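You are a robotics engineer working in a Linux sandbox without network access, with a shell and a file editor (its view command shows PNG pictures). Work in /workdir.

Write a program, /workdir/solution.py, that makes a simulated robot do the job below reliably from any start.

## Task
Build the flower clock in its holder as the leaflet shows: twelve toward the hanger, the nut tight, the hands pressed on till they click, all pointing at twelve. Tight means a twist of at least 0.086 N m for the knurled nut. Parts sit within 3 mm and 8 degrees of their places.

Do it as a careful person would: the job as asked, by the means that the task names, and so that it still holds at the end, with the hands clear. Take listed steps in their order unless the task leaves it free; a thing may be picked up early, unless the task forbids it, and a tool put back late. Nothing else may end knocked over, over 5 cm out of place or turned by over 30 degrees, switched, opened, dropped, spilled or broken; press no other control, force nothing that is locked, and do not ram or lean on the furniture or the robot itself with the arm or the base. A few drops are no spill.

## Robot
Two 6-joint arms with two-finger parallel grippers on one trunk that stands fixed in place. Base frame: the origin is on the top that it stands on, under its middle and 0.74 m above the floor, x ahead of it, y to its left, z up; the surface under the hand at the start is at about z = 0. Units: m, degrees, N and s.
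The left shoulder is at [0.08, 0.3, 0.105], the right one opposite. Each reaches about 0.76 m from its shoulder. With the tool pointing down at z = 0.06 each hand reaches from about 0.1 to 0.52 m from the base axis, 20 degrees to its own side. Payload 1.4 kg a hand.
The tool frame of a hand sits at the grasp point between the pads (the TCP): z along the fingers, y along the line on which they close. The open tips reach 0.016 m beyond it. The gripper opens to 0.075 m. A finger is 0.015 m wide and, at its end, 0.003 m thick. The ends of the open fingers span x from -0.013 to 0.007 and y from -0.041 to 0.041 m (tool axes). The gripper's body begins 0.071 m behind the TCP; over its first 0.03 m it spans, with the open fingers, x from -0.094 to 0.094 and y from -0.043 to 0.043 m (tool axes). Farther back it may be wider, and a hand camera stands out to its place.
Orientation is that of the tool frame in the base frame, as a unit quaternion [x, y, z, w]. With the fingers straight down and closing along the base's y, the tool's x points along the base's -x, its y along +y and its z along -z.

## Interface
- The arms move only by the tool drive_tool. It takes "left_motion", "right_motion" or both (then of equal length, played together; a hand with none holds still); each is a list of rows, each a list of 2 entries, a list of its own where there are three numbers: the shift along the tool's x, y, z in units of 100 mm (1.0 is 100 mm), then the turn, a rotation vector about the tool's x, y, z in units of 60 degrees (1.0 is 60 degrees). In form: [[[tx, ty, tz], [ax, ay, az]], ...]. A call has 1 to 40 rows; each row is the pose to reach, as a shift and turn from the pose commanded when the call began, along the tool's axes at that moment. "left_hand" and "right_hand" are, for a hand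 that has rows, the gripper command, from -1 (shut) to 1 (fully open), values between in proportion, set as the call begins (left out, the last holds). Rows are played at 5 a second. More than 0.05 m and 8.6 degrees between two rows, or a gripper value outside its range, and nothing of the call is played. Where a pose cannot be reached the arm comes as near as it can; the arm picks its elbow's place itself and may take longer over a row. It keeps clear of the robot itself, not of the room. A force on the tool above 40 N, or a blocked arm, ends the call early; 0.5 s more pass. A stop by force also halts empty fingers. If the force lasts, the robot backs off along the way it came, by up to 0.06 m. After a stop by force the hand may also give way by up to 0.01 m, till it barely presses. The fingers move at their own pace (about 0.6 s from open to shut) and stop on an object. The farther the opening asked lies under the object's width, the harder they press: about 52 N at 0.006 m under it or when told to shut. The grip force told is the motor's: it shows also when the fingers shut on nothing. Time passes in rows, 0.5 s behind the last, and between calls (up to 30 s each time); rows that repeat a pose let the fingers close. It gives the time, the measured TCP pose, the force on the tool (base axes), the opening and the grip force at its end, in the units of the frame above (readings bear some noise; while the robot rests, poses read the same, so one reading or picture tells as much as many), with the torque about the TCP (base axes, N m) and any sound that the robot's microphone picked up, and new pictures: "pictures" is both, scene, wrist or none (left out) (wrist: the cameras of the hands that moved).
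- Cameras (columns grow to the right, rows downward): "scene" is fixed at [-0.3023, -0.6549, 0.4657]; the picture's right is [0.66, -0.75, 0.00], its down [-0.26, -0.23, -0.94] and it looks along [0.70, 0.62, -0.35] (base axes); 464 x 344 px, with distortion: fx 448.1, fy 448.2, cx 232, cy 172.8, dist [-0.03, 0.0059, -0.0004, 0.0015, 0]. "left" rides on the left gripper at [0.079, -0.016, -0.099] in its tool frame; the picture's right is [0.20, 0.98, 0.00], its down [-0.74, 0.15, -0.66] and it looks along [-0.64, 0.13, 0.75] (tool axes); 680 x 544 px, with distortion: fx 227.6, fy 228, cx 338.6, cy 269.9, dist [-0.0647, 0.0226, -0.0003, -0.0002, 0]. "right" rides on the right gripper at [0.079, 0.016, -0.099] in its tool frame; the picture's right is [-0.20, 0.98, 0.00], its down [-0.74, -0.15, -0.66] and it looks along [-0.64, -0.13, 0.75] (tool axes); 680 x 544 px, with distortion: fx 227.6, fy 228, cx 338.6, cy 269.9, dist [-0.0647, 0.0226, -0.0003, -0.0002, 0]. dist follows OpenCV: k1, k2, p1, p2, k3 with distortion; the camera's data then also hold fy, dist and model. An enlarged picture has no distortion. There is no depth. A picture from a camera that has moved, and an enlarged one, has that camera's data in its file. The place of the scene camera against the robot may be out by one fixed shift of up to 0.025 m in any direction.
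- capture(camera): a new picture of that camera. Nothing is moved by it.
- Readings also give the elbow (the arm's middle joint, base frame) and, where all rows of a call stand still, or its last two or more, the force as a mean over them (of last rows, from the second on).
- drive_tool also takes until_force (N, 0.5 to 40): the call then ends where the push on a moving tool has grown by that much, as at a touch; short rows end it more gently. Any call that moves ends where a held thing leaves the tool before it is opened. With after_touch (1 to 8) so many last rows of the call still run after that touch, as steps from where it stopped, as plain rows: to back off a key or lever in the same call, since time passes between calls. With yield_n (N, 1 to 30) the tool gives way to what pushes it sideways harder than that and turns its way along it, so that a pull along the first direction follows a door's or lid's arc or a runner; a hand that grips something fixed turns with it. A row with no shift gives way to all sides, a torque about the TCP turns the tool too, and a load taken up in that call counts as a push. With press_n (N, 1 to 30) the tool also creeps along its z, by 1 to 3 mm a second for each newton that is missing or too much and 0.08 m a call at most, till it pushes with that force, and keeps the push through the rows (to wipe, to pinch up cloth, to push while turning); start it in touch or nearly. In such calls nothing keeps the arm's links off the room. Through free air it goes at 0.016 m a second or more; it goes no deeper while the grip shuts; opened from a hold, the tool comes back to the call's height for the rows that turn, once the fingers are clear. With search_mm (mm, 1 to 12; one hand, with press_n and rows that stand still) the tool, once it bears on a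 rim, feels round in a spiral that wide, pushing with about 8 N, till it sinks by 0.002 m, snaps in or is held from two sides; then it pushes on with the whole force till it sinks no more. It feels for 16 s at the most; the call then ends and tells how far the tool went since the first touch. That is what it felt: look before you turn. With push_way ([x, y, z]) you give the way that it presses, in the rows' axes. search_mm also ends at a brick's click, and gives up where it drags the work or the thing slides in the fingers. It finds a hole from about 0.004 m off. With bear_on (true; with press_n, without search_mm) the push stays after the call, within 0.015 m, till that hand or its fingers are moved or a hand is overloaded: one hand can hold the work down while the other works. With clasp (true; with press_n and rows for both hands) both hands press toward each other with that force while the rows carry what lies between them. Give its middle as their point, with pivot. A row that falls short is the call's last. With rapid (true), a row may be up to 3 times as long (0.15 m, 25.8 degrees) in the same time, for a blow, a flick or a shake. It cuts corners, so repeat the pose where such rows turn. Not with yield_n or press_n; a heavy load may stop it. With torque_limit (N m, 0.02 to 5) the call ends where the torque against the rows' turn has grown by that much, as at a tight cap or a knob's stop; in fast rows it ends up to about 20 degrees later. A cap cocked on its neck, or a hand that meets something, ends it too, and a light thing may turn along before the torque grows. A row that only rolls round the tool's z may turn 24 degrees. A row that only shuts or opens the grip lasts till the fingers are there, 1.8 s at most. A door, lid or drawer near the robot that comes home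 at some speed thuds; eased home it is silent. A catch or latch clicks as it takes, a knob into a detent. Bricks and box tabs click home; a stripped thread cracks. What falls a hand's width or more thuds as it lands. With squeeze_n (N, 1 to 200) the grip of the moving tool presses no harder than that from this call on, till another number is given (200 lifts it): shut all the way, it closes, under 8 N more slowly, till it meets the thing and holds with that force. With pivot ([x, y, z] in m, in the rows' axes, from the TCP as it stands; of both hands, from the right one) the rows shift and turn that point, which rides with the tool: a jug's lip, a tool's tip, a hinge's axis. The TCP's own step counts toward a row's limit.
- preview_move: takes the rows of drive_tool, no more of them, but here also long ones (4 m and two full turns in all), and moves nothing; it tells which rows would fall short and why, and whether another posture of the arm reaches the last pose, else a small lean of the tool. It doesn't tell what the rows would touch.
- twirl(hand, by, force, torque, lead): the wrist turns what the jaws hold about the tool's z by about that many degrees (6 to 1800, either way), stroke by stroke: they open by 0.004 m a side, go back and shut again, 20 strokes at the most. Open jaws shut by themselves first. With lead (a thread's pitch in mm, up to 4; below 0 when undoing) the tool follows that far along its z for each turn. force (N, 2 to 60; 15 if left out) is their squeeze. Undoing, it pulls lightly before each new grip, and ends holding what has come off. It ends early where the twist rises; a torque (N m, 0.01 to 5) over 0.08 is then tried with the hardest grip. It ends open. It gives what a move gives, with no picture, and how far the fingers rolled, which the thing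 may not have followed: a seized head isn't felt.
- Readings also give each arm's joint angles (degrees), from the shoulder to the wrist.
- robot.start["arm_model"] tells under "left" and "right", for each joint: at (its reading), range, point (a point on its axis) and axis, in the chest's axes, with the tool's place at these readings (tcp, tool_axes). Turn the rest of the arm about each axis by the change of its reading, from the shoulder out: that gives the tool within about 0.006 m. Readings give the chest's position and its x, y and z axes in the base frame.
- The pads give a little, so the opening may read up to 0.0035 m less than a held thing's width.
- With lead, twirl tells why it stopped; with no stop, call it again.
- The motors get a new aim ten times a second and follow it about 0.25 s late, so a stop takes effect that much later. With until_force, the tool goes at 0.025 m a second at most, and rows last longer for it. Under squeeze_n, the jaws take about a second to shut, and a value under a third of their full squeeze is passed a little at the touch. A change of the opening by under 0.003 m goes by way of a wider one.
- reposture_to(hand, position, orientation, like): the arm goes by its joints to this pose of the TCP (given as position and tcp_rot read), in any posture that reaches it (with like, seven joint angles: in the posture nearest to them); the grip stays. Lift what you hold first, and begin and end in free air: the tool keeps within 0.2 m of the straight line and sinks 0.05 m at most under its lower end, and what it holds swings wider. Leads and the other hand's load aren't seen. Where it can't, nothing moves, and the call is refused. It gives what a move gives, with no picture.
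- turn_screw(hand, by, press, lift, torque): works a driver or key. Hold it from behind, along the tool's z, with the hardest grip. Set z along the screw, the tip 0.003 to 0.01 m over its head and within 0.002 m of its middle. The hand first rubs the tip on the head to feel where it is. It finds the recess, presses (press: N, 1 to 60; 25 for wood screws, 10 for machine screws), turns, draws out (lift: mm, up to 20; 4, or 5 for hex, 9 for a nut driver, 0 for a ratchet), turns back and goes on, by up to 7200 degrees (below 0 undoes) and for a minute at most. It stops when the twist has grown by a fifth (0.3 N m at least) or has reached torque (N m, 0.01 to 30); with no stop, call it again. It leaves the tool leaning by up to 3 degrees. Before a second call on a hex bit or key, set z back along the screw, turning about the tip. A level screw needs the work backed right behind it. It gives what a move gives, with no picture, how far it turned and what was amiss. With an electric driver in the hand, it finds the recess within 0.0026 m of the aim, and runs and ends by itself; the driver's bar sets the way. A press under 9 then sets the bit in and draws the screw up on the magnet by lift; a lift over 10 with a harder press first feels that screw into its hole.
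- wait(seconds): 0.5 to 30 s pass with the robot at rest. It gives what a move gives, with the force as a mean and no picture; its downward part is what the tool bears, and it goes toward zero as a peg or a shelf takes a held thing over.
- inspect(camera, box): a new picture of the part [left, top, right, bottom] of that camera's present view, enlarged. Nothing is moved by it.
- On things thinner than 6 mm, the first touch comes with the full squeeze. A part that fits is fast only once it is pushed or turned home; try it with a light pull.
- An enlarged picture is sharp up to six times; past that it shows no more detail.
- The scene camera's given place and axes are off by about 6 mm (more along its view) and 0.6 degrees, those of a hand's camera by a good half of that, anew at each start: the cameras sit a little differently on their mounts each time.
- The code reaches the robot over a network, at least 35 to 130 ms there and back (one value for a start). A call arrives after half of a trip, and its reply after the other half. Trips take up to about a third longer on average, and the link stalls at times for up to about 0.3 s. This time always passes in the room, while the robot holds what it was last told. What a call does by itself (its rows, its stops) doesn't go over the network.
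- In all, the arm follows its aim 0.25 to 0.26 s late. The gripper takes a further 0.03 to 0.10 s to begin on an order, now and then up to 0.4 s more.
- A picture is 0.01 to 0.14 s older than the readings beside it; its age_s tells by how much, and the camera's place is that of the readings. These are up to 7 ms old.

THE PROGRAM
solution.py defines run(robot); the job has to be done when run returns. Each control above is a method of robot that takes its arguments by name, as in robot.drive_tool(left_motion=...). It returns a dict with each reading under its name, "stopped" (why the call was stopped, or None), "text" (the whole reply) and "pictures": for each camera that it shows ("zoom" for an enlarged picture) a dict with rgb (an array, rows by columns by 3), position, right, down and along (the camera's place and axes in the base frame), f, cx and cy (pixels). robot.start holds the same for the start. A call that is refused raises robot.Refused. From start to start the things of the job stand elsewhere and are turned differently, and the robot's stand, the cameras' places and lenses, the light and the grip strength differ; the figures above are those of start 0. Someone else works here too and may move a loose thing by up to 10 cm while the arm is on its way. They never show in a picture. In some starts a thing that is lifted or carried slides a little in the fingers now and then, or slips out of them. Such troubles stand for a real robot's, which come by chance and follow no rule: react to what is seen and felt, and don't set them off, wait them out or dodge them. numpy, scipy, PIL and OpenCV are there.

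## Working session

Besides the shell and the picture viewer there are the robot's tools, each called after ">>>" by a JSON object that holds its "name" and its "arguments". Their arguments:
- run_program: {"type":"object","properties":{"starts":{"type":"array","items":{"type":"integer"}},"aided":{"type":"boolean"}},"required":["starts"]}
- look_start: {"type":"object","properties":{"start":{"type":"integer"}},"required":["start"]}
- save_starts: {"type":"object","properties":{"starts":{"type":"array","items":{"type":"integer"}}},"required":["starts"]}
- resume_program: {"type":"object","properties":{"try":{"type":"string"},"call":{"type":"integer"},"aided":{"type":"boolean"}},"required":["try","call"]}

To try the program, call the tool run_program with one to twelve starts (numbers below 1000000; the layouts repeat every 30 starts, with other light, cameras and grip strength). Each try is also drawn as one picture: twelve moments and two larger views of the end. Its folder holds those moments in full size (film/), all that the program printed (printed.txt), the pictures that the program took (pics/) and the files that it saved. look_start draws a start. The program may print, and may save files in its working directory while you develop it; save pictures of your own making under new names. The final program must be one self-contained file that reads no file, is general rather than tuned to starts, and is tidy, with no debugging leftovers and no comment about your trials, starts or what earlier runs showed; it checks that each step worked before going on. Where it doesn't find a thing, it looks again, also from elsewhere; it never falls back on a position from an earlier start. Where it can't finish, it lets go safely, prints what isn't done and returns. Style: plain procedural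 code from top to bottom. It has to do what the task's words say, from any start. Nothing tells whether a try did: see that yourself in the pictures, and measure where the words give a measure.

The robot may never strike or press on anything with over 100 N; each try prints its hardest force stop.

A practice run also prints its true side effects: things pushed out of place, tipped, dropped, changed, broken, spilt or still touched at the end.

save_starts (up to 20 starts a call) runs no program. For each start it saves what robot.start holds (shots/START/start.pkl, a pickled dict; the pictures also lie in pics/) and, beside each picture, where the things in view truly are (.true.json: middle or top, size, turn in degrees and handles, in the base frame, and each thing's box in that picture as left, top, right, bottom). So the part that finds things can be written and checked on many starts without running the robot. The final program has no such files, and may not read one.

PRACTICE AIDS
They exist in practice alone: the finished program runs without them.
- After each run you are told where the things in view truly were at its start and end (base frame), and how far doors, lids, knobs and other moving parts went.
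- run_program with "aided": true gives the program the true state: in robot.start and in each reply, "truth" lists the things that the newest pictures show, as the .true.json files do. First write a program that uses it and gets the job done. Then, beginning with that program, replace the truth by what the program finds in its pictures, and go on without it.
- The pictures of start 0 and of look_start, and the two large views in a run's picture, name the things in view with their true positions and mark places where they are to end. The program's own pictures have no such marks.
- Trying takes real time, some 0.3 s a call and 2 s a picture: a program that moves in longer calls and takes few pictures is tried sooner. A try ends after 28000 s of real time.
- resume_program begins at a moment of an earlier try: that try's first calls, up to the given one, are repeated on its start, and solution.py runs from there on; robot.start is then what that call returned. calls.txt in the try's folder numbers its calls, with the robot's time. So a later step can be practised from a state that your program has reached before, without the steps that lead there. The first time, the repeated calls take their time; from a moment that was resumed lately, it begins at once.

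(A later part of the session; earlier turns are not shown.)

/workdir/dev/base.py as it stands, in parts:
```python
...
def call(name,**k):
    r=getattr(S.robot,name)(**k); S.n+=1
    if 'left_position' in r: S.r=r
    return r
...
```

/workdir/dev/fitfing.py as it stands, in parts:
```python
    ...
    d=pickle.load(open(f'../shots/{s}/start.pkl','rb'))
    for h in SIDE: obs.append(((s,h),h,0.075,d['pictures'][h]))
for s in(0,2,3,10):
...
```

View /workdir/tmp/m.png

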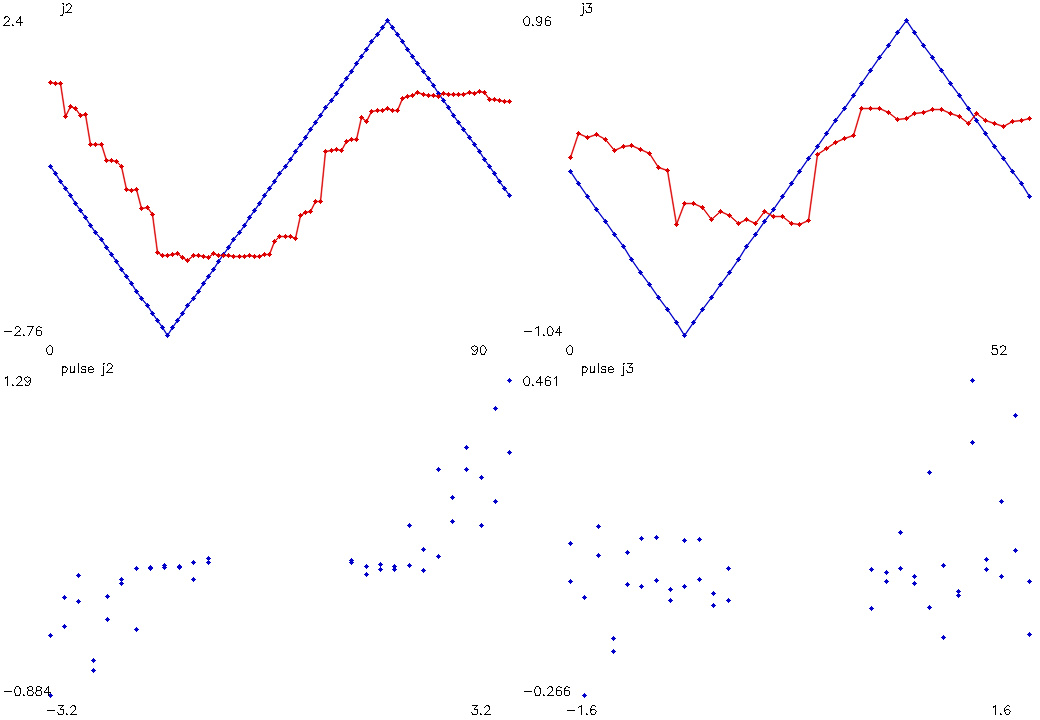

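```bash
mkdir -p /workdir/src; cd /workdir/src; cat > a_geom.py <<'E'
"""Builds the flower clock: hanger, gasket, spacer, dial, washer, nut, then the three hands.

The arms are soft and their readings are off by millimetres, so all fits are steered by the hand
cameras.  Outlines of known shapes are matched in the pictures, and a Kalman filter keeps the arms'
errors and the poses of all things.  Lengths are in metres and joint angles in degrees.
"""
import cv2
import numpy as np
from scipy.spatial import ConvexHull
from scipy.spatial.transform import Rotation

MM = 0.001
DEG = np.pi / 180
SIDE = {"left": 1, "right": -1}
OTHER = {"left": "right", "right": "left"}

W = {}  # all that is known in this run: readings, commands, the filter and the things


class Unfinished(Exception):
    """A step could not be done."""


# ---------------------------------------------------------------- poses

def rx(a):
    c, s = np.cos(a * DEG), np.sin(a * DEG)
    return np.array([[1, 0, 0], [0, c, -s], [0, s, c]])


def ry(a):
    c, s = np.cos(a * DEG), np.sin(a * DEG)
    return np.array([[c, 0, s], [0, 1, 0], [-s, 0, c]])


def rz(a):
    c, s = np.cos(a * DEG), np.sin(a * DEG)
    return np.array([[c, -s, 0], [s, c, 0], [0, 0, 1]])


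def pose(p=(0, 0, 0), R=None):
    T = np.eye(4)
    T[:3, 3] = p
    if R is not None:
        T[:3, :3] = R
    return T


def inv(T):
    return pose(-T[:3, :3].T @ T[:3, 3], T[:3, :3].T)


def to_pose(v):
    return pose(v[:3], cv2.Rodrigues(np.array(v[3:6], float))[0])


def to_vector(T):
    R = T[:3, :3]
    a = np.array([R[2, 1] - R[1, 2], R[0, 2] - R[2, 0], R[1, 0] - R[0, 1]]) / 2
    s = np.linalg.norm(a)
    return np.r_[T[:3, 3], a * (np.arctan2(s, (np.trace(R) - 1) / 2) / s if s > 1e-12 else 1)]


def apply(T, P):
    return np.asarray(P, float) @ T[:3, :3].T + T[:3, 3]


def lifted(T, dz):
    return pose((0, 0, dz)) @ T


def wrap(a):
    return (a + 180) % 360 - 180


def yaw_of(T):
    return np.arctan2(T[1, 0], T[0, 0]) / DEG


def tilt_of(T):
    return np.arccos(np.clip(T[2, 2], -1, 1)) / DEG


def downward(yaw, lean=0.0):
    """Fingers down and closing level, their tips leaning toward the heading yaw."""
    return rz(yaw) @ ry(180 - lean)


# ---------------------------------------------------------------- the arm

LOW = np.array([-148, -88, 22, -88, 2, -118.0])
HIGH = np.array([173, 118, 175, 88, 178, 118.0])
UPPER_ARM, FOREARM, WRIST = 0.264, np.array([0.245, 0, 0.06]), 0.074
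TCP_OFFSET = np.array([0.044, 0, 0.1663])


def arm_base(hand):
    return np.array([0.06, 0.3 * SIDE[hand], 0.105])


def chain(hand, q):
    """The tool's pose, and a point and the axis of each joint from the shoulder's pitch on."""
    s = SIDE[hand]
    R = rz(-s * q[0])
    p = arm_base(hand) + R @ [0.02, 0, 0]
    joints = [(p, R[:, 1])]
    R = R @ ry(q[1])
    p = p + R[:, 2] * UPPER_ARM
    joints.append((p, R[:, 1]))
    R = R @ ry(q[2] - 90)
    p = p + R @ FOREARM
    joints.append((p, R[:, 1]))
    R = R @ ry(q[3])
    p = p + R[:, 0] * WRIST
    joints.append((p, s * R[:, 2]))
    R = R @ rz(s * (q[4] - 90))
    joints.append((p, -s * R[:, 0]))
    R = R @ rx(-s * q[5]) @ ry(90)
    return pose(p + R @ TCP_OFFSET, R), joints


def forward(hand, q):
    return chain(hand, q)[0]


def inverse(hand, T):
    """Joint angles for a tool pose, or None where it is too far."""
    s = SIDE[hand]
    w = T[:3, 3] - T[:3, :3] @ TCP_OFFSET - arm_base(hand)
    heading = np.arctan2(w[1], w[0]) / DEG
    M = rz(-heading) @ T[:3, :3] @ ry(-90)
    pitch = np.arctan2(-M[2, 0], M[0, 0])
    u = np.hypot(w[0], w[1]) - 0.02 - WRIST * np.cos(pitch)
    v = w[2] + WRIST * np.sin(pitch)
    fore = np.linalg.norm(FOREARM)
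    k = (u * u + v * v - UPPER_ARM ** 2 - fore ** 2) / (2 * UPPER_ARM * fore)
    if abs(k) > 1:
        return None
    bend = np.arccos(k)
    shoulder = (np.arctan2(u, v) - np.arctan2(fore * np.sin(bend), UPPER_ARM + fore * k)) / DEG
    elbow = (bend + np.arctan2(FOREARM[2], FOREARM[0])) / DEG
    return np.array([-s * heading, shoulder, elbow, wrap(pitch / DEG - shoulder - elbow + 90),
                     90 + s * np.arcsin(np.clip(M[1, 0], -1, 1)) / DEG,
                     -s * np.arctan2(-M[1, 2], M[1, 1]) / DEG])


def joint_room(q):
    return -99.0 if q is None else min((q - LOW).min(), (HIGH - q).min())


def gravity_load(hand, q):
    """Rough torques of the links' weight on the joints from the shoulder's pitch on."""
    T, joints = chain(hand, q)
    P = np.array([p for p, _ in joints])
    A = np.array([a for _, a in joints])
    centres = np.vstack([(P[:3] + P[1:4]) / 2, P[3], apply(T, [-0.03, 0, -0.09])])
    weights = 9.8 * np.array([1.4, 1.0, 0.47, 0.4, 0.7])
    beyond = np.triu(np.ones((5, 5))) * weights
    lever = beyond @ centres - beyond.sum(1)[:, None] * P
    return lever[:, 0] * A[:, 1] - lever[:, 1] * A[:, 0]


def read_pose(hand):
    r = W["read"]
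    return pose(r[hand + "_position"], Rotation.from_quat(r[hand + "_tcp_rot"]).as_matrix())


def read_joints(hand):
    q = inverse(hand, read_pose(hand))
    told = np.delete(np.array(W["read"][hand + "_joint angles"], float), 2)
    return told if q is None or np.abs(q - told).max() > 8 else q


def opening(hand):
    return W["read"][hand + "_width"]


# ---------------------------------------------------------------- the filter

# Per arm: joint offsets, sag under load, place of the foot, place of the tool, and a part that
# holds only near the posture in which it was seen.
PASSING = np.array([0.6 * MM] * 3 + [0.2 * DEG] * 3)
ARM_SIGMA = np.r_[[2.0] * 6, 0.15, 0.2, 0.8, 0.8, 1.5, [4 * MM] * 3, [0.7 * DEG] * 2,
                  [0.6 * MM] * 3, [0.3 * DEG] * 3, PASSING]
ARM_AT = {"left": 0, "right": len(ARM_SIGMA)}


def start_filter(names):
    n = 2 * len(ARM_SIGMA)
    W["at"] = {name: n + 6 * k for k, name in enumerate(names)}
    W["x"] = np.zeros(n + 6 * len(names))
    W["P"] = np.diag(np.r_[ARM_SIGMA, ARM_SIGMA, np.zeros(6 * len(names))] ** 2)
    W["things"] = {}
    W["last_seen"] = {hand: read_joints(hand) for hand in SIDE}


def arm_slots(hand):
    return np.arange(len(ARM_SIGMA)) + ARM_AT[hand]


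def thing_slots(name):
    return np.arange(6) + W["at"][name]


def tool_pose(hand, q=None, x=None):
    """Where the tool truly is at these joint readings."""
    q = read_joints(hand) if q is None else q
    e = (W["x"] if x is None else x)[arm_slots(hand)]
    T = forward(hand, q + e[:6] + np.r_[0, e[6:11] * gravity_load(hand, q)])
    foot = pose(arm_base(hand))
    return foot @ to_pose(np.r_[e[11:16], 0]) @ inv(foot) @ T @ to_pose(e[16:22] + e[22:28])


def joints_for(hand, T):
    """The joint readings at which the tool truly is at T, or None."""
    aim = T
    for _ in range(5):
        q = inverse(hand, aim)
        if q is None:
            aim = pose((arm_base(hand) - aim[:3, 3]) * 0.02) @ aim
            continue
        miss = inv(tool_pose(hand, q)) @ T
        aim = aim @ miss
    return inverse(hand, aim) if q is not None else None


def thing_pose(name, x=None):
    thing = W["things"][name]
    T = thing["origin"] @ to_pose((W["x"] if x is None else x)[thing_slots(name)])
    if thing["on"] in SIDE:
        return tool_pose(thing["on"], None, x) @ T
    return thing_pose(thing["on"], x) @ T if thing["on"] else T


def slots_behind(name):
    if name in SIDE:
        return arm_slots(name)
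    if name is None:
        return np.zeros(0, int)
    return np.r_[thing_slots(name), slots_behind(W["things"][name]["on"])]


def frame(name, x=None):
    if name in SIDE:
        return tool_pose(name, None, x)
    return np.eye(4) if name is None else thing_pose(name, x)


def relative(a, b):
    """The pose of b seen from a, and how it changes (in b's axes) with the filter's state."""
    T = inv(frame(a)) @ frame(b)
    H = np.zeros((6, len(W["x"])))
    for i in np.setxor1d(slots_behind(a), slots_behind(b)):
        x = W["x"].copy()
        x[i] += 1e-5
        H[:, i] = to_vector(inv(T) @ inv(frame(a, x)) @ frame(b, x)) / 1e-5
    return T, H


def spread(side, up, tilt, turn):
    """Standard deviations of a pose, from millimetres and degrees."""
    return np.array([side * MM, side * MM, up * MM, tilt * DEG, tilt * DEG, turn * DEG])


def suppose(name, on, T, sigma):
    """Forgets what was known of a thing and takes it to be about at T on another."""
    i = thing_slots(name)
    W["things"][name] = {"on": on, "origin": T}
    W["x"][i] = 0
    W["P"][i, :] = W["P"][:, i] = 0
    W["P"][i, i] = sigma ** 2


def doubt(name, sigma):
    i = thing_slots(name)
    W["P"][i, i] += sigma ** 2


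def hand_over(name, on):
    """From now on the thing moves with another thing or with a hand."""
    T, H = relative(on, name)
    i = thing_slots(name)
    F = np.eye(len(W["x"]))
    F[i] = H
    W["P"] = F @ W["P"] @ F.T
    W["x"][i] = 0
    W["things"][name] = {"on": on, "origin": T}


def fade(hand, least=0.0):
    """What was learnt of an arm's error near one posture fades as the arm moves on."""
    q = read_joints(hand)
    keep = np.exp(-least - np.linalg.norm((q - W["last_seen"][hand]) * [1, 1, 1, 0.7, 0.5, 0.3]) / 25)
    i = arm_slots(hand)[-6:]
    W["x"][i] *= keep
    W["P"][i, :] *= keep
    W["P"][:, i] *= keep
    W["P"][i, i] += (1 - keep ** 2) * PASSING ** 2
    W["last_seen"][hand] = q


def learn(H, shift, information):
    """Takes in a relative pose that was fitted with the filter's own prediction as its prior."""
    P = W["P"]
    C = H @ P @ H.T + 1e-14 * np.eye(6)
    W["x"] = W["x"] + P @ H.T @ np.linalg.solve(C, shift)
    P = P - P @ H.T @ np.linalg.solve(np.eye(6) + information @ C, information) @ H @ P
    W["P"] = (P + P.T) / 2

E
cat > b_shapes.py <<'E'

# ---------------------------------------------------------------- shapes

# A part's origin is the middle of its hole's lower end; its x points to twelve.
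# radius, height, radius of the hole, height of the seat on the clock, board, place on it (all mm)
PARTS = {
    "steel hanger": (15.0, 1.0, 4.3, 56.0, "dial board", (-59, 75, 20)),
    "rubber gasket": (11.8, 2.5, 5.0, 57.0, "dial board", (70, 75, 20)),
    "dial spacer": (19.5, 8.0, 4.4, 59.5, None, None),
    "flowered dial": (60.0, 1.2, 4.3, 67.5, "dial board", (-35, -50, 63)),
    "brass washer": (9.2, 1.6, 4.7, 68.7, "hands board", (0, 85, 20)),
    "knurled nut": (9.1, 8.0, 5.0, 70.3, "hands board", (-60, 85, 20)),
    "hour hand": (6.0, 5.0, 3.0, 80.0, "hands board", (-45, 30, 20)),
    "minute hand": (6.0, 5.0, 2.1, 85.0, "hands board", (-45, -30, 20)),
    "second hand": (6.0, 6.0, 0.0, 90.0, "hands board", (-45, -90, 20)),
}
RADIUS, HEIGHT, HOLE, SEAT = ({name: row[k] * MM for name, row in PARTS.items()} for k in range(4))
FIXTURES = ("holder", "movement", "dial board", "hands board")
# Half of a pointer's outline as (length, half width), and the height of its upper face
POINTER = {
    "hour hand": np.array([[6, 2.4], [22, 3.6], [32, 0.3]]) * MM,
    "minute hand": np.array([[6, 1.8], [32, 2.8], [46, 0.3]]) * MM,
    "second hand": np.array([[6, 0.9], [33, 1.4], [49, 0.3]]) * MM,
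}
POINTER_TOP = 2.4 * MM
# Steps of the movement's shaft: radius, foot, top
SHAFT = np.array([[3.9, 56, 80], [2.6, 80, 85], [1.7, 85, 90], [0.9, 90, 94]]) * MM
SHAFT_TIP = SHAFT[-1, 2]
BOARD = np.array([110, 120, 8]) * MM
PLATE, BLOCK, CASE = np.array([[65, 65, 7.4], [39.2, 39.2, 48.4], [28, 28, 55.2]]) * MM
# Corners of a finger: tool x, distance behind its pad, tool z
FINGER = np.array([[5.26, 0, 16], [5.91, 2.74, 16.91], [6.06, 7.64, -11.33], [6.59, 21.65, -46],
                   [-5.07, 0, 16], [-17.76, 0, 2.13], [-40.59, 1.62, -23.46]]) * MM
TIP = 16 * MM
FULL_OPENING = 0.075


def box_corners(low, high):
    return np.array([[x, y, z] for x in (low[0], high[0]) for y in (low[1], high[1]) for z in (low[2], high[2])])


def slab_corners(size, foot=0.0):
    return box_corners((-size[0], -size[1], foot), size)


def disc_corners(radius, low, high, at=(0, 0)):
    a = np.arange(16) * np.pi / 8
    return np.array([[at[0] + radius * np.cos(t), at[1] + radius * np.sin(t), z] for t in a for z in (low, high)])


def faces(corners):
    return np.unique(ConvexHull(corners).equations.round(7), axis=0)


def solids_of(name):
    """Convex pieces of a thing, as far as they hide others."""
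    if name == "holder":
        return [slab_corners(BLOCK)]
    if name == "movement":
        return [slab_corners(CASE, BLOCK[2])] + [disc_corners(*step) for step in SHAFT]
    if name == "dial board":
        return [disc_corners(0.012, 0, 0.063, np.array(PARTS["flowered dial"][5]) * MM)]
    if name == "hands board":
        return []
    if name == "steel hanger":
        return [box_corners((-0.015, -0.015, 0), (0.051, 0.015, HEIGHT[name]))]
    pieces = [disc_corners(RADIUS[name], 0, HEIGHT[name])]
    if name in POINTER:
        pieces.append([[x, s * y, z] for x, y in POINTER[name] for s in (1, -1) for z in (POINTER_TOP - MM, POINTER_TOP)])
    return pieces


SOLIDS = {name: [faces(c) for c in solids_of(name)] for name in (*FIXTURES, *PARTS)}
FINGER_PIECES = [np.vstack([FINGER[[0, 1, 2, 4, 5]], np.array([[6, 0, -12], [-5, 2.5, 16]]) * MM]),
                 np.vstack([FINGER[[2, 3, 5, 6]], np.array([[6, 0, -11], [8, 0, -60], [8, 27, -56], [8, 20, -72],
                                                            [-65, 0, -50], [-65, 12, -60]]) * MM])]
FINGER_SOLIDS = {s: [faces(c * [1, s, 1]) for c in FINGER_PIECES] for s in (1, -1)}
PALM_SOLID = faces(box_corners((-0.085, -0.047, -0.2), (0.008, 0.047, -0.058)))


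def line(a, b, n, margin=0.06):
    """Points of an outline, each with its direction."""
    a, b = np.array(a, float), np.array(b, float)
    t = np.linspace(margin, 1 - margin, n)[:, None]
    return np.hstack([a + (b - a) * t, np.tile((b - a) / np.linalg.norm(b - a), (n, 1))])


def arc(radius, z, start, end, n, at=(0, 0)):
    a = start + (end - start) * (np.arange(n) + 0.5) / n
    c, s, o = np.cos(a), np.sin(a), np.zeros(n)
    return np.c_[at[0] + radius * c, at[1] + radius * s, o + z, -s, c, o]


def slab_outline(size, foot, eye, n, upright=False, lower=True):
    x, y, top = size
    corners = [(x, y), (-x, y), (-x, -y), (x, -y)]
    facing = [eye[1] > y, eye[0] < -x, eye[1] < -y, eye[0] > x]
    parts = []
    for i in range(4):
        a, b = corners[i], corners[(i + 1) % 4]
        if lower or not facing[i]:
            z = foot if facing[i] else top
            parts.append(line((*a, z), (*b, z), n))
        if upright and facing[i] != facing[i - 1]:
            parts.append(line((*a, top), (*a, foot), n // 2, 0.15) if facing[i] else line((*a, foot), (*a, top), n // 2, 0.15))
    return np.vstack(parts)


def flanks(radius, low, high, eye, n):
    """The two upright lines that bound a cylinder as seen from the eye."""
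    toward = np.arctan2(eye[1], eye[0])
    half = np.arccos(min(radius / max(np.hypot(eye[0], eye[1]), 1e-6), 1))
    feet = [radius * np.array([np.cos(a), np.sin(a)]) for a in (toward + half, toward - half)]
    return np.vstack([line((*foot, low), (*foot, high), n, 0.1) for foot in feet])


def marked(points, bluer=0):
    """Adds whether the inside of the outline is bluer (1) or warmer (-1) than the outside; 0 is either."""
    return np.c_[points, np.full(len(points), bluer)]


def outline(name, eye):
    """The edges of a thing that show from the eye, all in the thing's own frame."""
    near = np.arctan2(eye[1], eye[0])
    if name in ("dial board", "hands board"):
        return marked(slab_outline(BOARD, 0, eye, 40), 1)
    if name == "holder":
        block = slab_outline(BLOCK, PLATE[2], eye, 20, upright=True)
        behind = eye + (block[:, :3] - eye) * ((eye[2] - PLATE[2]) / (eye[2] - block[:, 2]))[:, None]
        on_plate = np.abs(behind[:, :2]).max(1) < PLATE[0] - 3 * MM
        return np.vstack([marked(slab_outline(PLATE, 0, eye, 24), 1), marked(block[on_plate], -1)])
    if name == "movement":
        edges = [flanks(r, low + 0.5 * MM, top - MM, eye, n) for (r, low, top), n in zip(SHAFT, (14, 4, 4, 3))]
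        edges.append(arc(SHAFT[1, 0], SHAFT[1, 1], near - 1.1, near + 1.1, 7))
        return marked(np.vstack(edges))
    radius, height = RADIUS[name], HEIGHT[name]
    if name == "steel hanger":
        z = height / 2
        edges = [line((-0.005, s * radius, z), (0.041, s * radius, z), 14) for s in (1, -1)]
        edges += [line((x, -0.005, z), (x, 0.005, z), 6) for x in (-0.015, 0.051)]
        edges += [arc(0.01, z, k * np.pi / 2, (k + 1) * np.pi / 2, 6, at)
                  for k, at in enumerate([(0.041, 0.005), (-0.005, 0.005), (-0.005, -0.005), (0.041, -0.005)])]
        edges += [arc(HOLE[name], z, 0, 2 * np.pi, 16), arc(4.4 * MM, z, 0.7, 2 * np.pi - 0.7, 12, (0.038, 0))]
        return marked(np.vstack(edges))
    n = 60 if name == "flowered dial" else 20
    edges = [arc(radius, 0, near - 1.5, near + 1.5, n), arc(radius, height, near + 1.5, near + 2 * np.pi - 1.5, n)]
    if HOLE[name]:
        edges.append(arc(HOLE[name], height, 0, 2 * np.pi, 16))
    if name in POINTER:
        shape = POINTER[name]
        edges[1] = edges[1][(edges[1][:, 0] < 0) | (np.abs(edges[1][:, 1]) > shape[0, 1] + MM)]
        for a, b in zip(shape, shape[1:]):
            edges += [line((a[0], s * a[1], POINTER_TOP - 0.4 * MM), (b[0], s * b[1], POINTER_TOP - 0.4 * MM), 9, 0.1) for s in (1, -1)]
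    return marked(np.vstack(edges))


def finger_outline(hand, width):
    edges = []
    for s in (1, -1):
        P = np.c_[FINGER[:, 0], s * (width / 2 + FINGER[:, 1]), FINGER[:, 2]]
        edges += [line(P[a], P[b], n, margin) for a, b, n, margin in
                  [(0, 1, 3, 0.3), (1, 2, 14, 0.1), (2, 3, 14, 0.1), (0, 4, 6, 0.2), (4, 5, 10, 0.1), (5, 6, 8, 0.1)]]
    return marked(np.vstack(edges))

E
cat > c_vision.py <<'E'

# ---------------------------------------------------------------- pictures

WIDE_F = 227.6


def call(control, **arguments):
    reply = getattr(W["robot"], control)(**arguments)
    if "left_position" in reply:
        W["read"] = reply
    return reply


def nominal_mount(hand):
    """The hand camera in the tool's frame, as built."""
    s = SIDE[hand]
    along = np.array([-0.6432, 0.1328 * s, 0.7541])
    along /= np.linalg.norm(along)
    right = np.array([0.2025 * s, 0.9793, 0])
    right -= along * (right @ along)
    right /= np.linalg.norm(right)
    return pose((0.079, -0.0163 * s, -0.0987), np.c_[right, np.cross(along, right), along])


def camera_pose(hand):
    return tool_pose(hand) @ W["mount"][hand]


def project(lens, P):
    """Pixels of points that are given in the camera's frame."""
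    z = np.maximum(P[..., 2], 1e-3)
    x, y = P[..., 0] / z, P[..., 1] / z
    if "dist" in lens:
        k1, k2, p1, p2 = lens["dist"][:4]
        r2 = np.minimum(x * x + y * y, 5)
        k = 1 + k1 * r2 + k2 * r2 * r2
        x, y = x * k + 2 * p1 * x * y + p2 * (r2 + 2 * x * x), y * k + p1 * (r2 + 2 * y * y) + 2 * p2 * x * y
    return np.stack([lens["cx"] + lens["f"] * x, lens["cy"] + lens.get("fy", lens["f"]) * y], -1)


def prepared(hand, picture):
    picture = dict(picture, hand=hand, zoom=picture["f"] / W["lens"][hand]["f"])
    picture["image"] = cv2.GaussianBlur(picture["rgb"].astype(np.float32), (0, 0), 0.7)
    return picture


def wide_picture(hand):
    fade(hand, 0.02)
    return prepared(hand, call("capture", camera=hand)["pictures"][hand])


def close_picture(hand, point, span):
    """An enlarged picture that is about span metres wide at a point."""
    fade(hand, 0.02)
    lens = W["lens"][hand]
    P = apply(inv(camera_pose(hand)), point)
    size = np.array(lens["rgb"].shape[1::-1])
    half = np.clip(span * lens["f"] / max(P[2], 0.02), 114, 500) / 2 * np.array([1, 0.8])
    middle = np.clip(project(lens, P), half, size - half - 1)
    box = [int(v) for v in (*(middle - half), *(middle + half))]
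    return prepared(hand, call("inspect", camera=hand, box=box)["pictures"]["zoom"])


def blueness(rgb):
    return 300 * (rgb[..., 2] - rgb[..., 0]) / (rgb.sum(-1) + 20)


def sample(image, pixels):
    flat = pixels.reshape(-1, pixels.shape[-2], 2).astype(np.float32)
    values = np.concatenate([cv2.remap(image, part, None, cv2.INTER_LINEAR, borderMode=cv2.BORDER_REPLICATE)
                             for part in np.array_split(flat, len(flat) // 30000 + 1)])
    return values.reshape(pixels.shape[:-1] + image.shape[2:])


def in_frame(picture, pixels, margin=4):
    height, width = picture["rgb"].shape[:2]
    u, v = pixels[..., 0], pixels[..., 1]
    return (u > margin) & (u < width - margin) & (v > margin) & (v < height - margin)


def crosses(solid, eye, points, margin):
    """Which of the rays from the points to the eye run through a convex solid."""
    depth = points @ solid[:, :3].T + solid[:, 3] - margin
    rate = eye @ solid[:, :3].T + solid[:, 3] - margin - depth
    t = -depth / np.where(np.abs(rate) < 1e-12, 1e-12, rate)
    return np.where(rate < 0, t, 0).max(1).clip(0) < np.where(rate >= 0, t, 1).min(1).clip(None, 1)


def hidden(hand, points, own=None, margin=0.7 * MM):
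    """Which points are hidden from a hand's camera by the grippers or by the things known."""
    eye = camera_pose(hand)[:3, 3]
    pieces = []
    for side in SIDE:
        T = tool_pose(side)
        grown = margin if side == hand else margin + MM
        pieces.append((T, PALM_SOLID, grown))
        pieces += [(T @ pose((0, s * opening(side) / 2, 0)), solid, grown) for s in (1, -1) for solid in FINGER_SOLIDS[s]]
    for name in W["things"]:
        T = thing_pose(name)
        pieces += [(T, solid, -0.4 * MM if name == own else 0.3 * MM) for solid in SOLIDS[name]]
    out = np.zeros(len(points), bool)
    for T, solid, grown in pieces:
        back = inv(T)
        out |= crosses(solid, apply(back, eye), apply(back, points), grown)
    return out


# ---------------------------------------------------------------- matching outlines

def outline_pixels(picture, T, edges):
    """Pixels and outward normals of an outline, and how far each point moves along its normal as T varies."""
    points = edges[:, :3]
    pixels = project(picture, apply(T, points))
    along = project(picture, apply(T, points + 1e-5 * edges[:, 3:6])) - pixels
    normals = np.c_[-along[:, 1], along[:, 0]] / (np.linalg.norm(along, axis=1, keepdims=True) + 1e-12)
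    slide = np.stack([((project(picture, apply(T, points + 1e-5 * e)) - pixels) * normals).sum(1) / 1e-5 for e in np.eye(3)], 1)
    return pixels, normals, np.hstack([slide, np.cross(points, slide)])


def contrast(inner, outer, bluer):
    """How much two colours look like the two sides of an edge."""
    plain = np.linalg.norm(inner - outer, axis=-1) * 130 / (np.maximum(inner, outer).mean(-1) + 40)
    return np.where(bluer == 0, plain, bluer * (blueness(inner) - blueness(outer)))


def nearest_edges(picture, pixels, normals, bluer, reach):
    """For each point, how far along its normal the best edge within reach lies, and its strength."""
    steps = np.arange(-np.ceil(reach.max()) - 1.5, np.ceil(reach.max()) + 1.6, 0.5)
    line_up = pixels[:, None] + steps[:, None] * normals[:, None]
    across = np.c_[normals[:, 1], -normals[:, 0]][:, None]
    colours = sum(sample(picture["image"], line_up + k * across) for k in (-1.2, 0, 1.2)) / 3
    strength = contrast(colours[:, :-4], colours[:, 4:], bluer[:, None])
    sharp = np.linalg.norm(colours[:, :-4] - colours[:, 4:], axis=-1)
    steps, rows = steps[2:-2], np.arange(len(pixels))
    peaks = (strength >= np.roll(strength, 1, 1)) & (strength >= np.roll(strength, -1, 1))
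    peaks[:, [0, -1]] = False
    ratio = steps / reach[:, None]
    worth = np.where(peaks & (np.abs(ratio) <= 1), np.sqrt(strength.clip(0)) * np.exp(-0.7 * ratio ** 2), 0)
    best = worth.argmax(1)
    found = np.where(worth[rows, best] > 0, strength[rows, best], 0)
    best = np.where(np.abs(np.arange(len(steps)) - best[:, None]) <= 2, sharp, 0).argmax(1).clip(1, len(steps) - 2)
    a, b, c = (sharp[rows, best + k] for k in (-1, 0, 1))
    return steps[best] + 0.25 * np.clip((a - c) / np.minimum(a - 2 * b + c, -1e-6), -2, 2), found


def best_shift(picture, T, edges, C):
    """Slides an outline over the picture as far as its uncertainty allows; gives the likeliest change of pose."""
    pixels, normals, _ = outline_pixels(picture, T, edges)
    middle = edges[:, :3].mean(0)
    G = np.stack([(project(picture, apply(T @ to_pose(1e-5 * e), middle)) - project(picture, apply(T, middle))) / 1e-5
                  for e in np.eye(6)], 1)
    S = G @ C @ G.T + 0.3 * np.eye(2)
    reach = np.minimum(3.5 * np.sqrt(np.diag(S)), 150)
    step = max(1.0, reach.max() / 22)
    grid = np.stack(np.meshgrid(*[np.arange(-np.ceil(r / step), np.ceil(r / step) + 1) * step for r in reach]), -1).reshape(-1, 2)
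    image = picture["image"] if step < 1.5 else cv2.GaussianBlur(picture["image"], (0, 0), step / 2)
    at, gap = pixels + grid[:, None], max(1.5, step) * normals
    across = np.c_[gap[:, 1], -gap[:, 0]]
    score = contrast(sample(image, at - gap), sample(image, at + gap), edges[:, 6])
    score -= contrast(sample(image, at - across), sample(image, at + across), 0) * (edges[:, 6] == 0)
    score = np.tanh(score / 20).mean(1) - 0.006 * ((grid @ np.linalg.inv(S)) * grid).sum(1)
    return C @ G.T @ np.linalg.solve(S, grid[score.argmax()])


def match(picture, T, C, edges_at, noise):
    """Fits an outline's pose near T, whose covariance is C.

    Gives the change of pose, the information gained, and the share of the outline that was found.
    """
    scale = picture["zoom"] ** 0.6
    edges = edges_at(T)
    if len(edges) < 10:
        return np.zeros(6), np.zeros((6, 6)), 0.0
    change = best_shift(picture, T, edges, C)
    prior = np.linalg.inv(C + 1e-14 * np.eye(6))
    J = outline_pixels(picture, T, edges)[2]
    loose = np.linalg.inv(prior + J.T @ J / len(J) / (2 * scale) ** 2)
    wide = np.percentile(np.sqrt(((J @ C) * J).sum(1)), 80)
    for k, reach in enumerate(np.geomspace(np.clip(wide, 2.5 * scale, 16), 1.3 * scale, 7 if wide > 4 * scale else 4)):
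        if k in (0, 2):
            edges = edges_at(T @ to_pose(change))
            if len(edges) < 10:
                return np.zeros(6), np.zeros((6, 6)), 0.0
        pixels, normals, J = outline_pixels(picture, T @ to_pose(change), edges)
        offset, strength = nearest_edges(picture, pixels, normals, edges[:, 6], np.full(len(edges), reach))
        trust = np.clip((strength - 3) / 10, 0, 1) / (noise * scale) ** 2
        step = np.zeros(6)
        for _ in range(5):
            miss = offset - J @ step
            weight = trust / (1 + (miss / (0.45 * reach)) ** 2) ** 2
            information = J.T @ (J * weight[:, None])
            step = np.linalg.solve(information + prior, J.T @ (weight * offset) - prior @ change)
        change = to_vector(to_pose(change) @ to_pose(step))
    return change, information, np.mean((np.abs(offset - J @ step) < 0.7 * scale) & (strength > 5))


def visible_outline(picture, name, T):
    """The part of a thing's outline that shows in a picture when the thing is at T in the camera's frame."""
    edges = outline(name, inv(T)[:3, 3])
    P = apply(T, edges[:, :3])
    edges = edges[in_frame(picture, project(picture, P), 6) & (P[:, 2] > 0.03) & (np.hypot(P[:, 0], P[:, 1]) < 1.7 * P[:, 2])]
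    return edges[~hidden(picture["hand"], apply(thing_pose(name), edges[:, :3]), name)]


def see(picture, name, least=0.5):
    """Looks for a thing where it is expected; if enough of it is found, the filter learns from that."""
    hand = picture["hand"]
    T, H = relative(hand, name)
    C = H @ W["P"] @ H.T
    change, information, share = match(picture, inv(W["mount"][hand]) @ T, C,
                                       lambda at: visible_outline(picture, name, at), 0.8)
    surprise = change @ np.linalg.solve(C + 1e-14 * np.eye(6), change)
    found = share >= least and surprise < 50
    if found:
        learn(H, change, information)
    W["last_match"] = share, surprise
    return found


def find_mount(hand, picture):
    """Corrects the camera's place on the gripper by the outline of the open fingers."""
    edges = finger_outline(hand, FULL_OPENING)
    T = inv(W["mount"][hand])
    edges = edges[in_frame(picture, project(picture, apply(T, edges[:, :3])), 12)]
    C = W["mount_doubt"][hand]
    change, information, share = match(picture, T, C, lambda at: edges, 0.6)
    if share > 0.6:
        W["mount"][hand] = inv(T @ to_pose(change))
        W["mount_doubt"][hand] = np.linalg.inv(np.linalg.inv(C) + information)
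    return share > 0.6


def start_cameras():
    W["lens"] = {hand: W["robot"].start["pictures"][hand] for hand in SIDE}
    W["mount"] = {hand: nominal_mount(hand) for hand in SIDE}
    W["mount_doubt"] = {}
    sigma = np.r_[2.5 * MM, 2.5 * MM, 4.5 * MM, [0.25 * DEG] * 3]
    for hand, T in W["mount"].items():
        A = np.stack([to_vector(T @ to_pose(1e-5 * e) @ inv(T)) / 1e-5 for e in np.eye(6)], 1)
        W["mount_doubt"][hand] = A @ np.diag(sigma ** 2) @ A.T


# ---------------------------------------------------------------- finding the boards and the holder

def frame_points(half_x, half_y, z, n):
    return slab_outline((half_x, half_y, z), z, (0, 0, 1), n)[:, :3]


def fixture_pattern(name):
    """Points about a fixture, each with whether it is painted (1) or bare wood (-1)."""
    if name == "holder":
        rings = [(frame_points(0.054, 0.054, PLATE[2], 6), 1), (frame_points(0.08, 0.08, 0, 6), -0.7),
                 (frame_points(0.018, 0.018, CASE[2], 3), 1), (frame_points(0.038, 0.038, 0.036, 4), -1)]
    else:
        rings = [(frame_points(BOARD[0] - 0.014, BOARD[1] - 0.014, BOARD[2], 8), 1),
                 (frame_points(0.05, 0.06, BOARD[2], 3), 1), (frame_points(BOARD[0] + 0.014, BOARD[1] + 0.014, 0, 8), -1)]
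    return np.vstack([p for p, _ in rings]), np.concatenate([np.full(len(p), float(v)) for p, v in rings])


def gripper_mask(picture):
    """True where the picture shows the hand's own gripper."""
    hand = picture["hand"]
    mask = np.zeros(picture["rgb"].shape[:2], np.uint8)
    pieces = [c * [1, s, 1] + [0, s * opening(hand) / 2, 0] for c in FINGER_PIECES for s in (1, -1)]
    pieces.append(box_corners((-0.085, -0.055, -0.13), (0.008, 0.055, -0.058)))
    lens = {key: picture[key] for key in ("f", "cx", "cy")}
    for corners in pieces:
        P = apply(inv(W["mount"][hand]), corners)
        cv2.fillConvexPoly(mask, cv2.convexHull(project(lens, P).astype(np.int32)), 1)
    return cv2.dilate(mask, np.ones((7, 7), np.uint8)) > 0


def paint_map(picture):
    """1 where the picture is bluer than the table's wood, -1 on wood, 0 where the gripper is."""
    blue = cv2.GaussianBlur(blueness(picture["image"]), (0, 0), 1.5)
    free = ~gripper_mask(picture)
    wood = np.percentile(blue[:len(blue) // 2][free[:len(blue) // 2]], 25)
    return (np.clip((blue - wood - 42) / 15, -1, 1) * free).astype(np.float32)


def fixture_guesses(picture, name, ys):
    """The likeliest places of a fixture in a wide picture, best first."""
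    points, kinds = fixture_pattern(name)
    paint, back = paint_map(picture), inv(camera_pose(picture["hand"]))
    places = np.array([[x, y, 0] for x in np.arange(0.16, 0.52, 0.01) for y in np.arange(*ys, 0.01)])
    guesses = []
    for yaw in np.arange(-16, 17, 8) if name == "holder" else np.arange(-48, 49, 6):
        P = apply(back, places[:, None] + points @ rz(yaw).T)
        pixels = project(picture, P)
        score = (sample(paint, pixels) * (in_frame(picture, pixels) & (P[..., 2] > 0.03))) @ kinds / np.abs(kinds).sum()
        guesses += [(score[i], pose(places[i], rz(yaw))) for i in np.argsort(-score)[:8]]
    kept = []
    for score, T in sorted(guesses, key=lambda g: -g[0]):
        if score > 0.3 and all(np.linalg.norm(T[:3, 3] - K[:3, 3]) > 0.025 for K in kept):
            kept.append(T)
    return kept[:3]


def peg_pose(name):
    return pose(np.array(PARTS[name][5]) * MM)


def find_fixture(picture, name, ys):
    """Searches a wide picture for a fixture, and expects what belongs on it to be there."""
    for T in fixture_guesses(picture, name, ys):
        suppose(name, None, T, spread(10, 0.05, 0.02, 4))
        if name == "holder":
            suppose("movement", name, np.eye(4), spread(0.4, 0.15, 0.1, 0.7))
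        riders = [part for part, row in PARTS.items() if row[4] == name]
        for part in riders:
            suppose(part, name, peg_pose(part), spread(0.7, 0.1, 0.3, 1.5))
        if see(picture, name, 0.6):
            return True
        for thing in [name, *riders, *["movement"] * (name == "holder")]:
            del W["things"][thing]
    return False

E
cat > d_motion.py <<'E'

# ---------------------------------------------------------------- moving the arms

SHOULDER, FINE_JOINTS = 1, (1, 3, 4)
SMALLEST_STEP = np.array([0.1, 0.2, 0.2, 0.12, 0.1, 0.15])  # what a sticking joint can be moved by


def start_arms():
    W["command"] = {hand: read_joints(hand) for hand in SIDE}
    W["drag"] = {hand: np.array([0.4, 1.0, 0.55, 0.7, 0.7, 0.85]) for hand in SIDE}
    W["astray"] = {hand: True for hand in SIDE}


def grip_command(width):
    return float(np.clip(2 * width / FULL_OPENING - 1, -1, 1))


def play(hand, path, width=None, **options):
    """Commands joint angles row by row; gives why the robot stopped early, or None."""
    for first in range(0, len(path), 40):
        piece = path[first:first + 40]
        back = inv(forward(hand, W["command"][hand]))
        steps = [to_vector(back @ forward(hand, q)) for q in piece]
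        options[hand + "_motion"] = [[(v[:3] * 10).tolist(), (v[3:] / DEG / 60).tolist()] for v in steps]
        if width is not None:
            options[hand + "_hand"] = grip_command(width)
        reply = call("drive_tool", **options)
        W["command"][hand] = np.array(piece[-1], float)
        if reply["stopped"] or "out of reach" in reply["text"]:
            W["astray"][hand] = True
        if reply["stopped"]:
            W["command"][hand] = read_joints(hand)
            return reply["stopped"]
    return None


def in_rows(hand, corners, step=0.03, turn=7.0):
    """Rows along straight lines in joint space, from the present command through the corners."""
    rows, q = [], W["command"][hand]
    for corner in corners:
        corner = np.clip(corner, LOW + 0.3, HIGH - 0.3)
        poses = [forward(hand, q + (corner - q) * t) for t in np.linspace(0, 1, 7)]
        hops = np.array([to_vector(inv(a) @ b) for a, b in zip(poses, poses[1:])])
        n = 6 * max(np.linalg.norm(hops[:, :3], axis=1).max() / step, np.linalg.norm(hops[:, 3:], axis=1).max() / DEG / turn)
        n = int(np.ceil(max(n, np.abs(corner - q).max() / 10, 1)))
        rows += [q + (corner - q) * (k + 1) / n for k in range(n)]
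        q = corner
    return rows


def stand(hand, rows=1, **options):
    return play(hand, [W["command"][hand]] * rows, **options)


def set_opening(hand, width, squeeze=200):
    stand(hand, 4 if squeeze == 200 else 7, width=width, squeeze_n=squeeze)


def regain(hand):
    """Makes the robot's commanded pose and this program's agree again.  For free air only."""
    q = np.clip(read_joints(hand), LOW + 1.5, HIGH - 1.5)
    T = forward(hand, q)
    try:
        call("reposture_to", hand=hand, position=T[:3, 3].tolist(),
             orientation=Rotation.from_matrix(T[:3, :3]).as_quat().tolist(), like=np.insert(q, 2, 0).tolist())
    except W["robot"].Refused:
        return
    W["command"][hand], W["astray"][hand] = q, False


def glide(hand, corners, step=0.01, **options):
    """Moves through joint readings, each joint's command running ahead by as much as its friction holds it back."""
    q, drag = read_joints(hand), W["drag"][hand]
    path = []
    for corner in corners:
        way = corner - q
        lead = np.where(np.abs(way) > SMALLEST_STEP, np.sign(way) * drag, 0)
        path += [q + lead] * (not path) + [corner + lead]
        q = corner
    start = in_rows(hand, path[:1])
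    before, W["command"][hand] = W["command"][hand], start[-1]
    rows = start + in_rows(hand, path[1:], step, min(7.0, 400 * step))
    W["command"][hand] = before
    stopped = play(hand, rows + rows[-1:], **options)
    lag = (W["command"][hand] - read_joints(hand)) * np.sign(way)
    if not stopped:
        drag += 0.25 * np.where(np.abs(way) > 1, np.clip(lag, 0.2, 1.6) - drag, 0)
    return stopped


def needed_joints(hand, T):
    q = joints_for(hand, T)
    if joint_room(q) < -3:
        raise Unfinished(f"the {hand} arm can't reach where it has to go")
    return np.clip(q, LOW + 1, HIGH - 1)


def move(hand, T, step=0.008, **options):
    """A straight move of the tool to a true pose."""
    here = tool_pose(hand)
    way = to_vector(inv(here) @ T)
    n = int(max(np.linalg.norm(way[:3]) / 0.025, np.linalg.norm(way[3:]) / DEG / 12)) + 1
    corners = [joints_for(hand, here @ to_pose(way * (k + 1) / n)) for k in range(n - 1)]
    return glide(hand, [q for q in corners if joint_room(q) > 0] + [needed_joints(hand, T)], step, **options)


def point_jacobian(hand, q, point):
    """How a point on the tool shifts, and the tool turns, for one degree of each joint."""
    T = forward(hand, q)
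    columns = []
    for e in np.eye(6):
        moved = forward(hand, q + 0.01 * e)
        columns.append(np.r_[apply(moved, point) - apply(T, point), to_vector(moved @ inv(T))[3:]] / 0.01)
    return np.stack(columns, 1)


def trim(hand, point, goal, across=0.3 * MM, up=1.0 * MM, tries=14, joints=FINE_JOINTS):
    """Brings a point of the tool to a goal with a few joints, while friction holds the others still.

    The shoulder sticks hardest, so its smallest steps are made with short pulses.
    """
    joints, drag = list(joints), W["drag"][hand]
    pulse = 1.8 * drag[SHOULDER]
    for attempt in range(tries + 1):
        q = read_joints(hand)
        miss = goal - apply(tool_pose(hand, q), point)
        level, centred = abs(miss[2]) < up, np.hypot(miss[0], miss[1]) < across
        if level and centred or attempt == tries:
            return level and centred
        J = point_jacobian(hand, q, point)[:3]
        used = [j for j in joints if j != SHOULDER or not level]
        rows = slice(0, 2 if level else 3)
        way = np.zeros(6)
        way[used] = np.linalg.lstsq(J[rows][:, used], miss[rows], rcond=None)[0]
        way = np.clip(way, -3, 3)
        moving = np.abs(way) * np.linalg.norm(J, axis=0) > 0.5 * across
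        ahead = (W["command"][hand] - q) * np.sign(way)
        lead = np.maximum(0.75 * drag + 0.9 * np.abs(way), np.minimum(ahead, 2 * drag) + 0.6 * np.abs(way) + 0.02)
        command = q + np.where(moving, np.sign(way) * lead, 0)
        if moving[SHOULDER] and abs(way[SHOULDER]) < 0.6:
            command[SHOULDER] = q[SHOULDER]
            kick = command + np.eye(6)[SHOULDER] * np.sign(way[SHOULDER]) * (pulse + 1.2 * abs(way[SHOULDER]))
            play(hand, np.clip([kick, command], LOW + 0.3, HIGH - 0.3))
            gone = (read_joints(hand) - q)[SHOULDER] / way[SHOULDER]
            pulse = np.clip(pulse + (0.17 if gone < 0.3 else -0.2 if gone > 1.5 else 0), 1, 3.2)
        else:
            play(hand, in_rows(hand, [command]))


def ease(hand):
    """Takes the strain off the joints without moving them."""
    play(hand, in_rows(hand, [read_joints(hand)]))

E
echo ok
```

```text
ok
```

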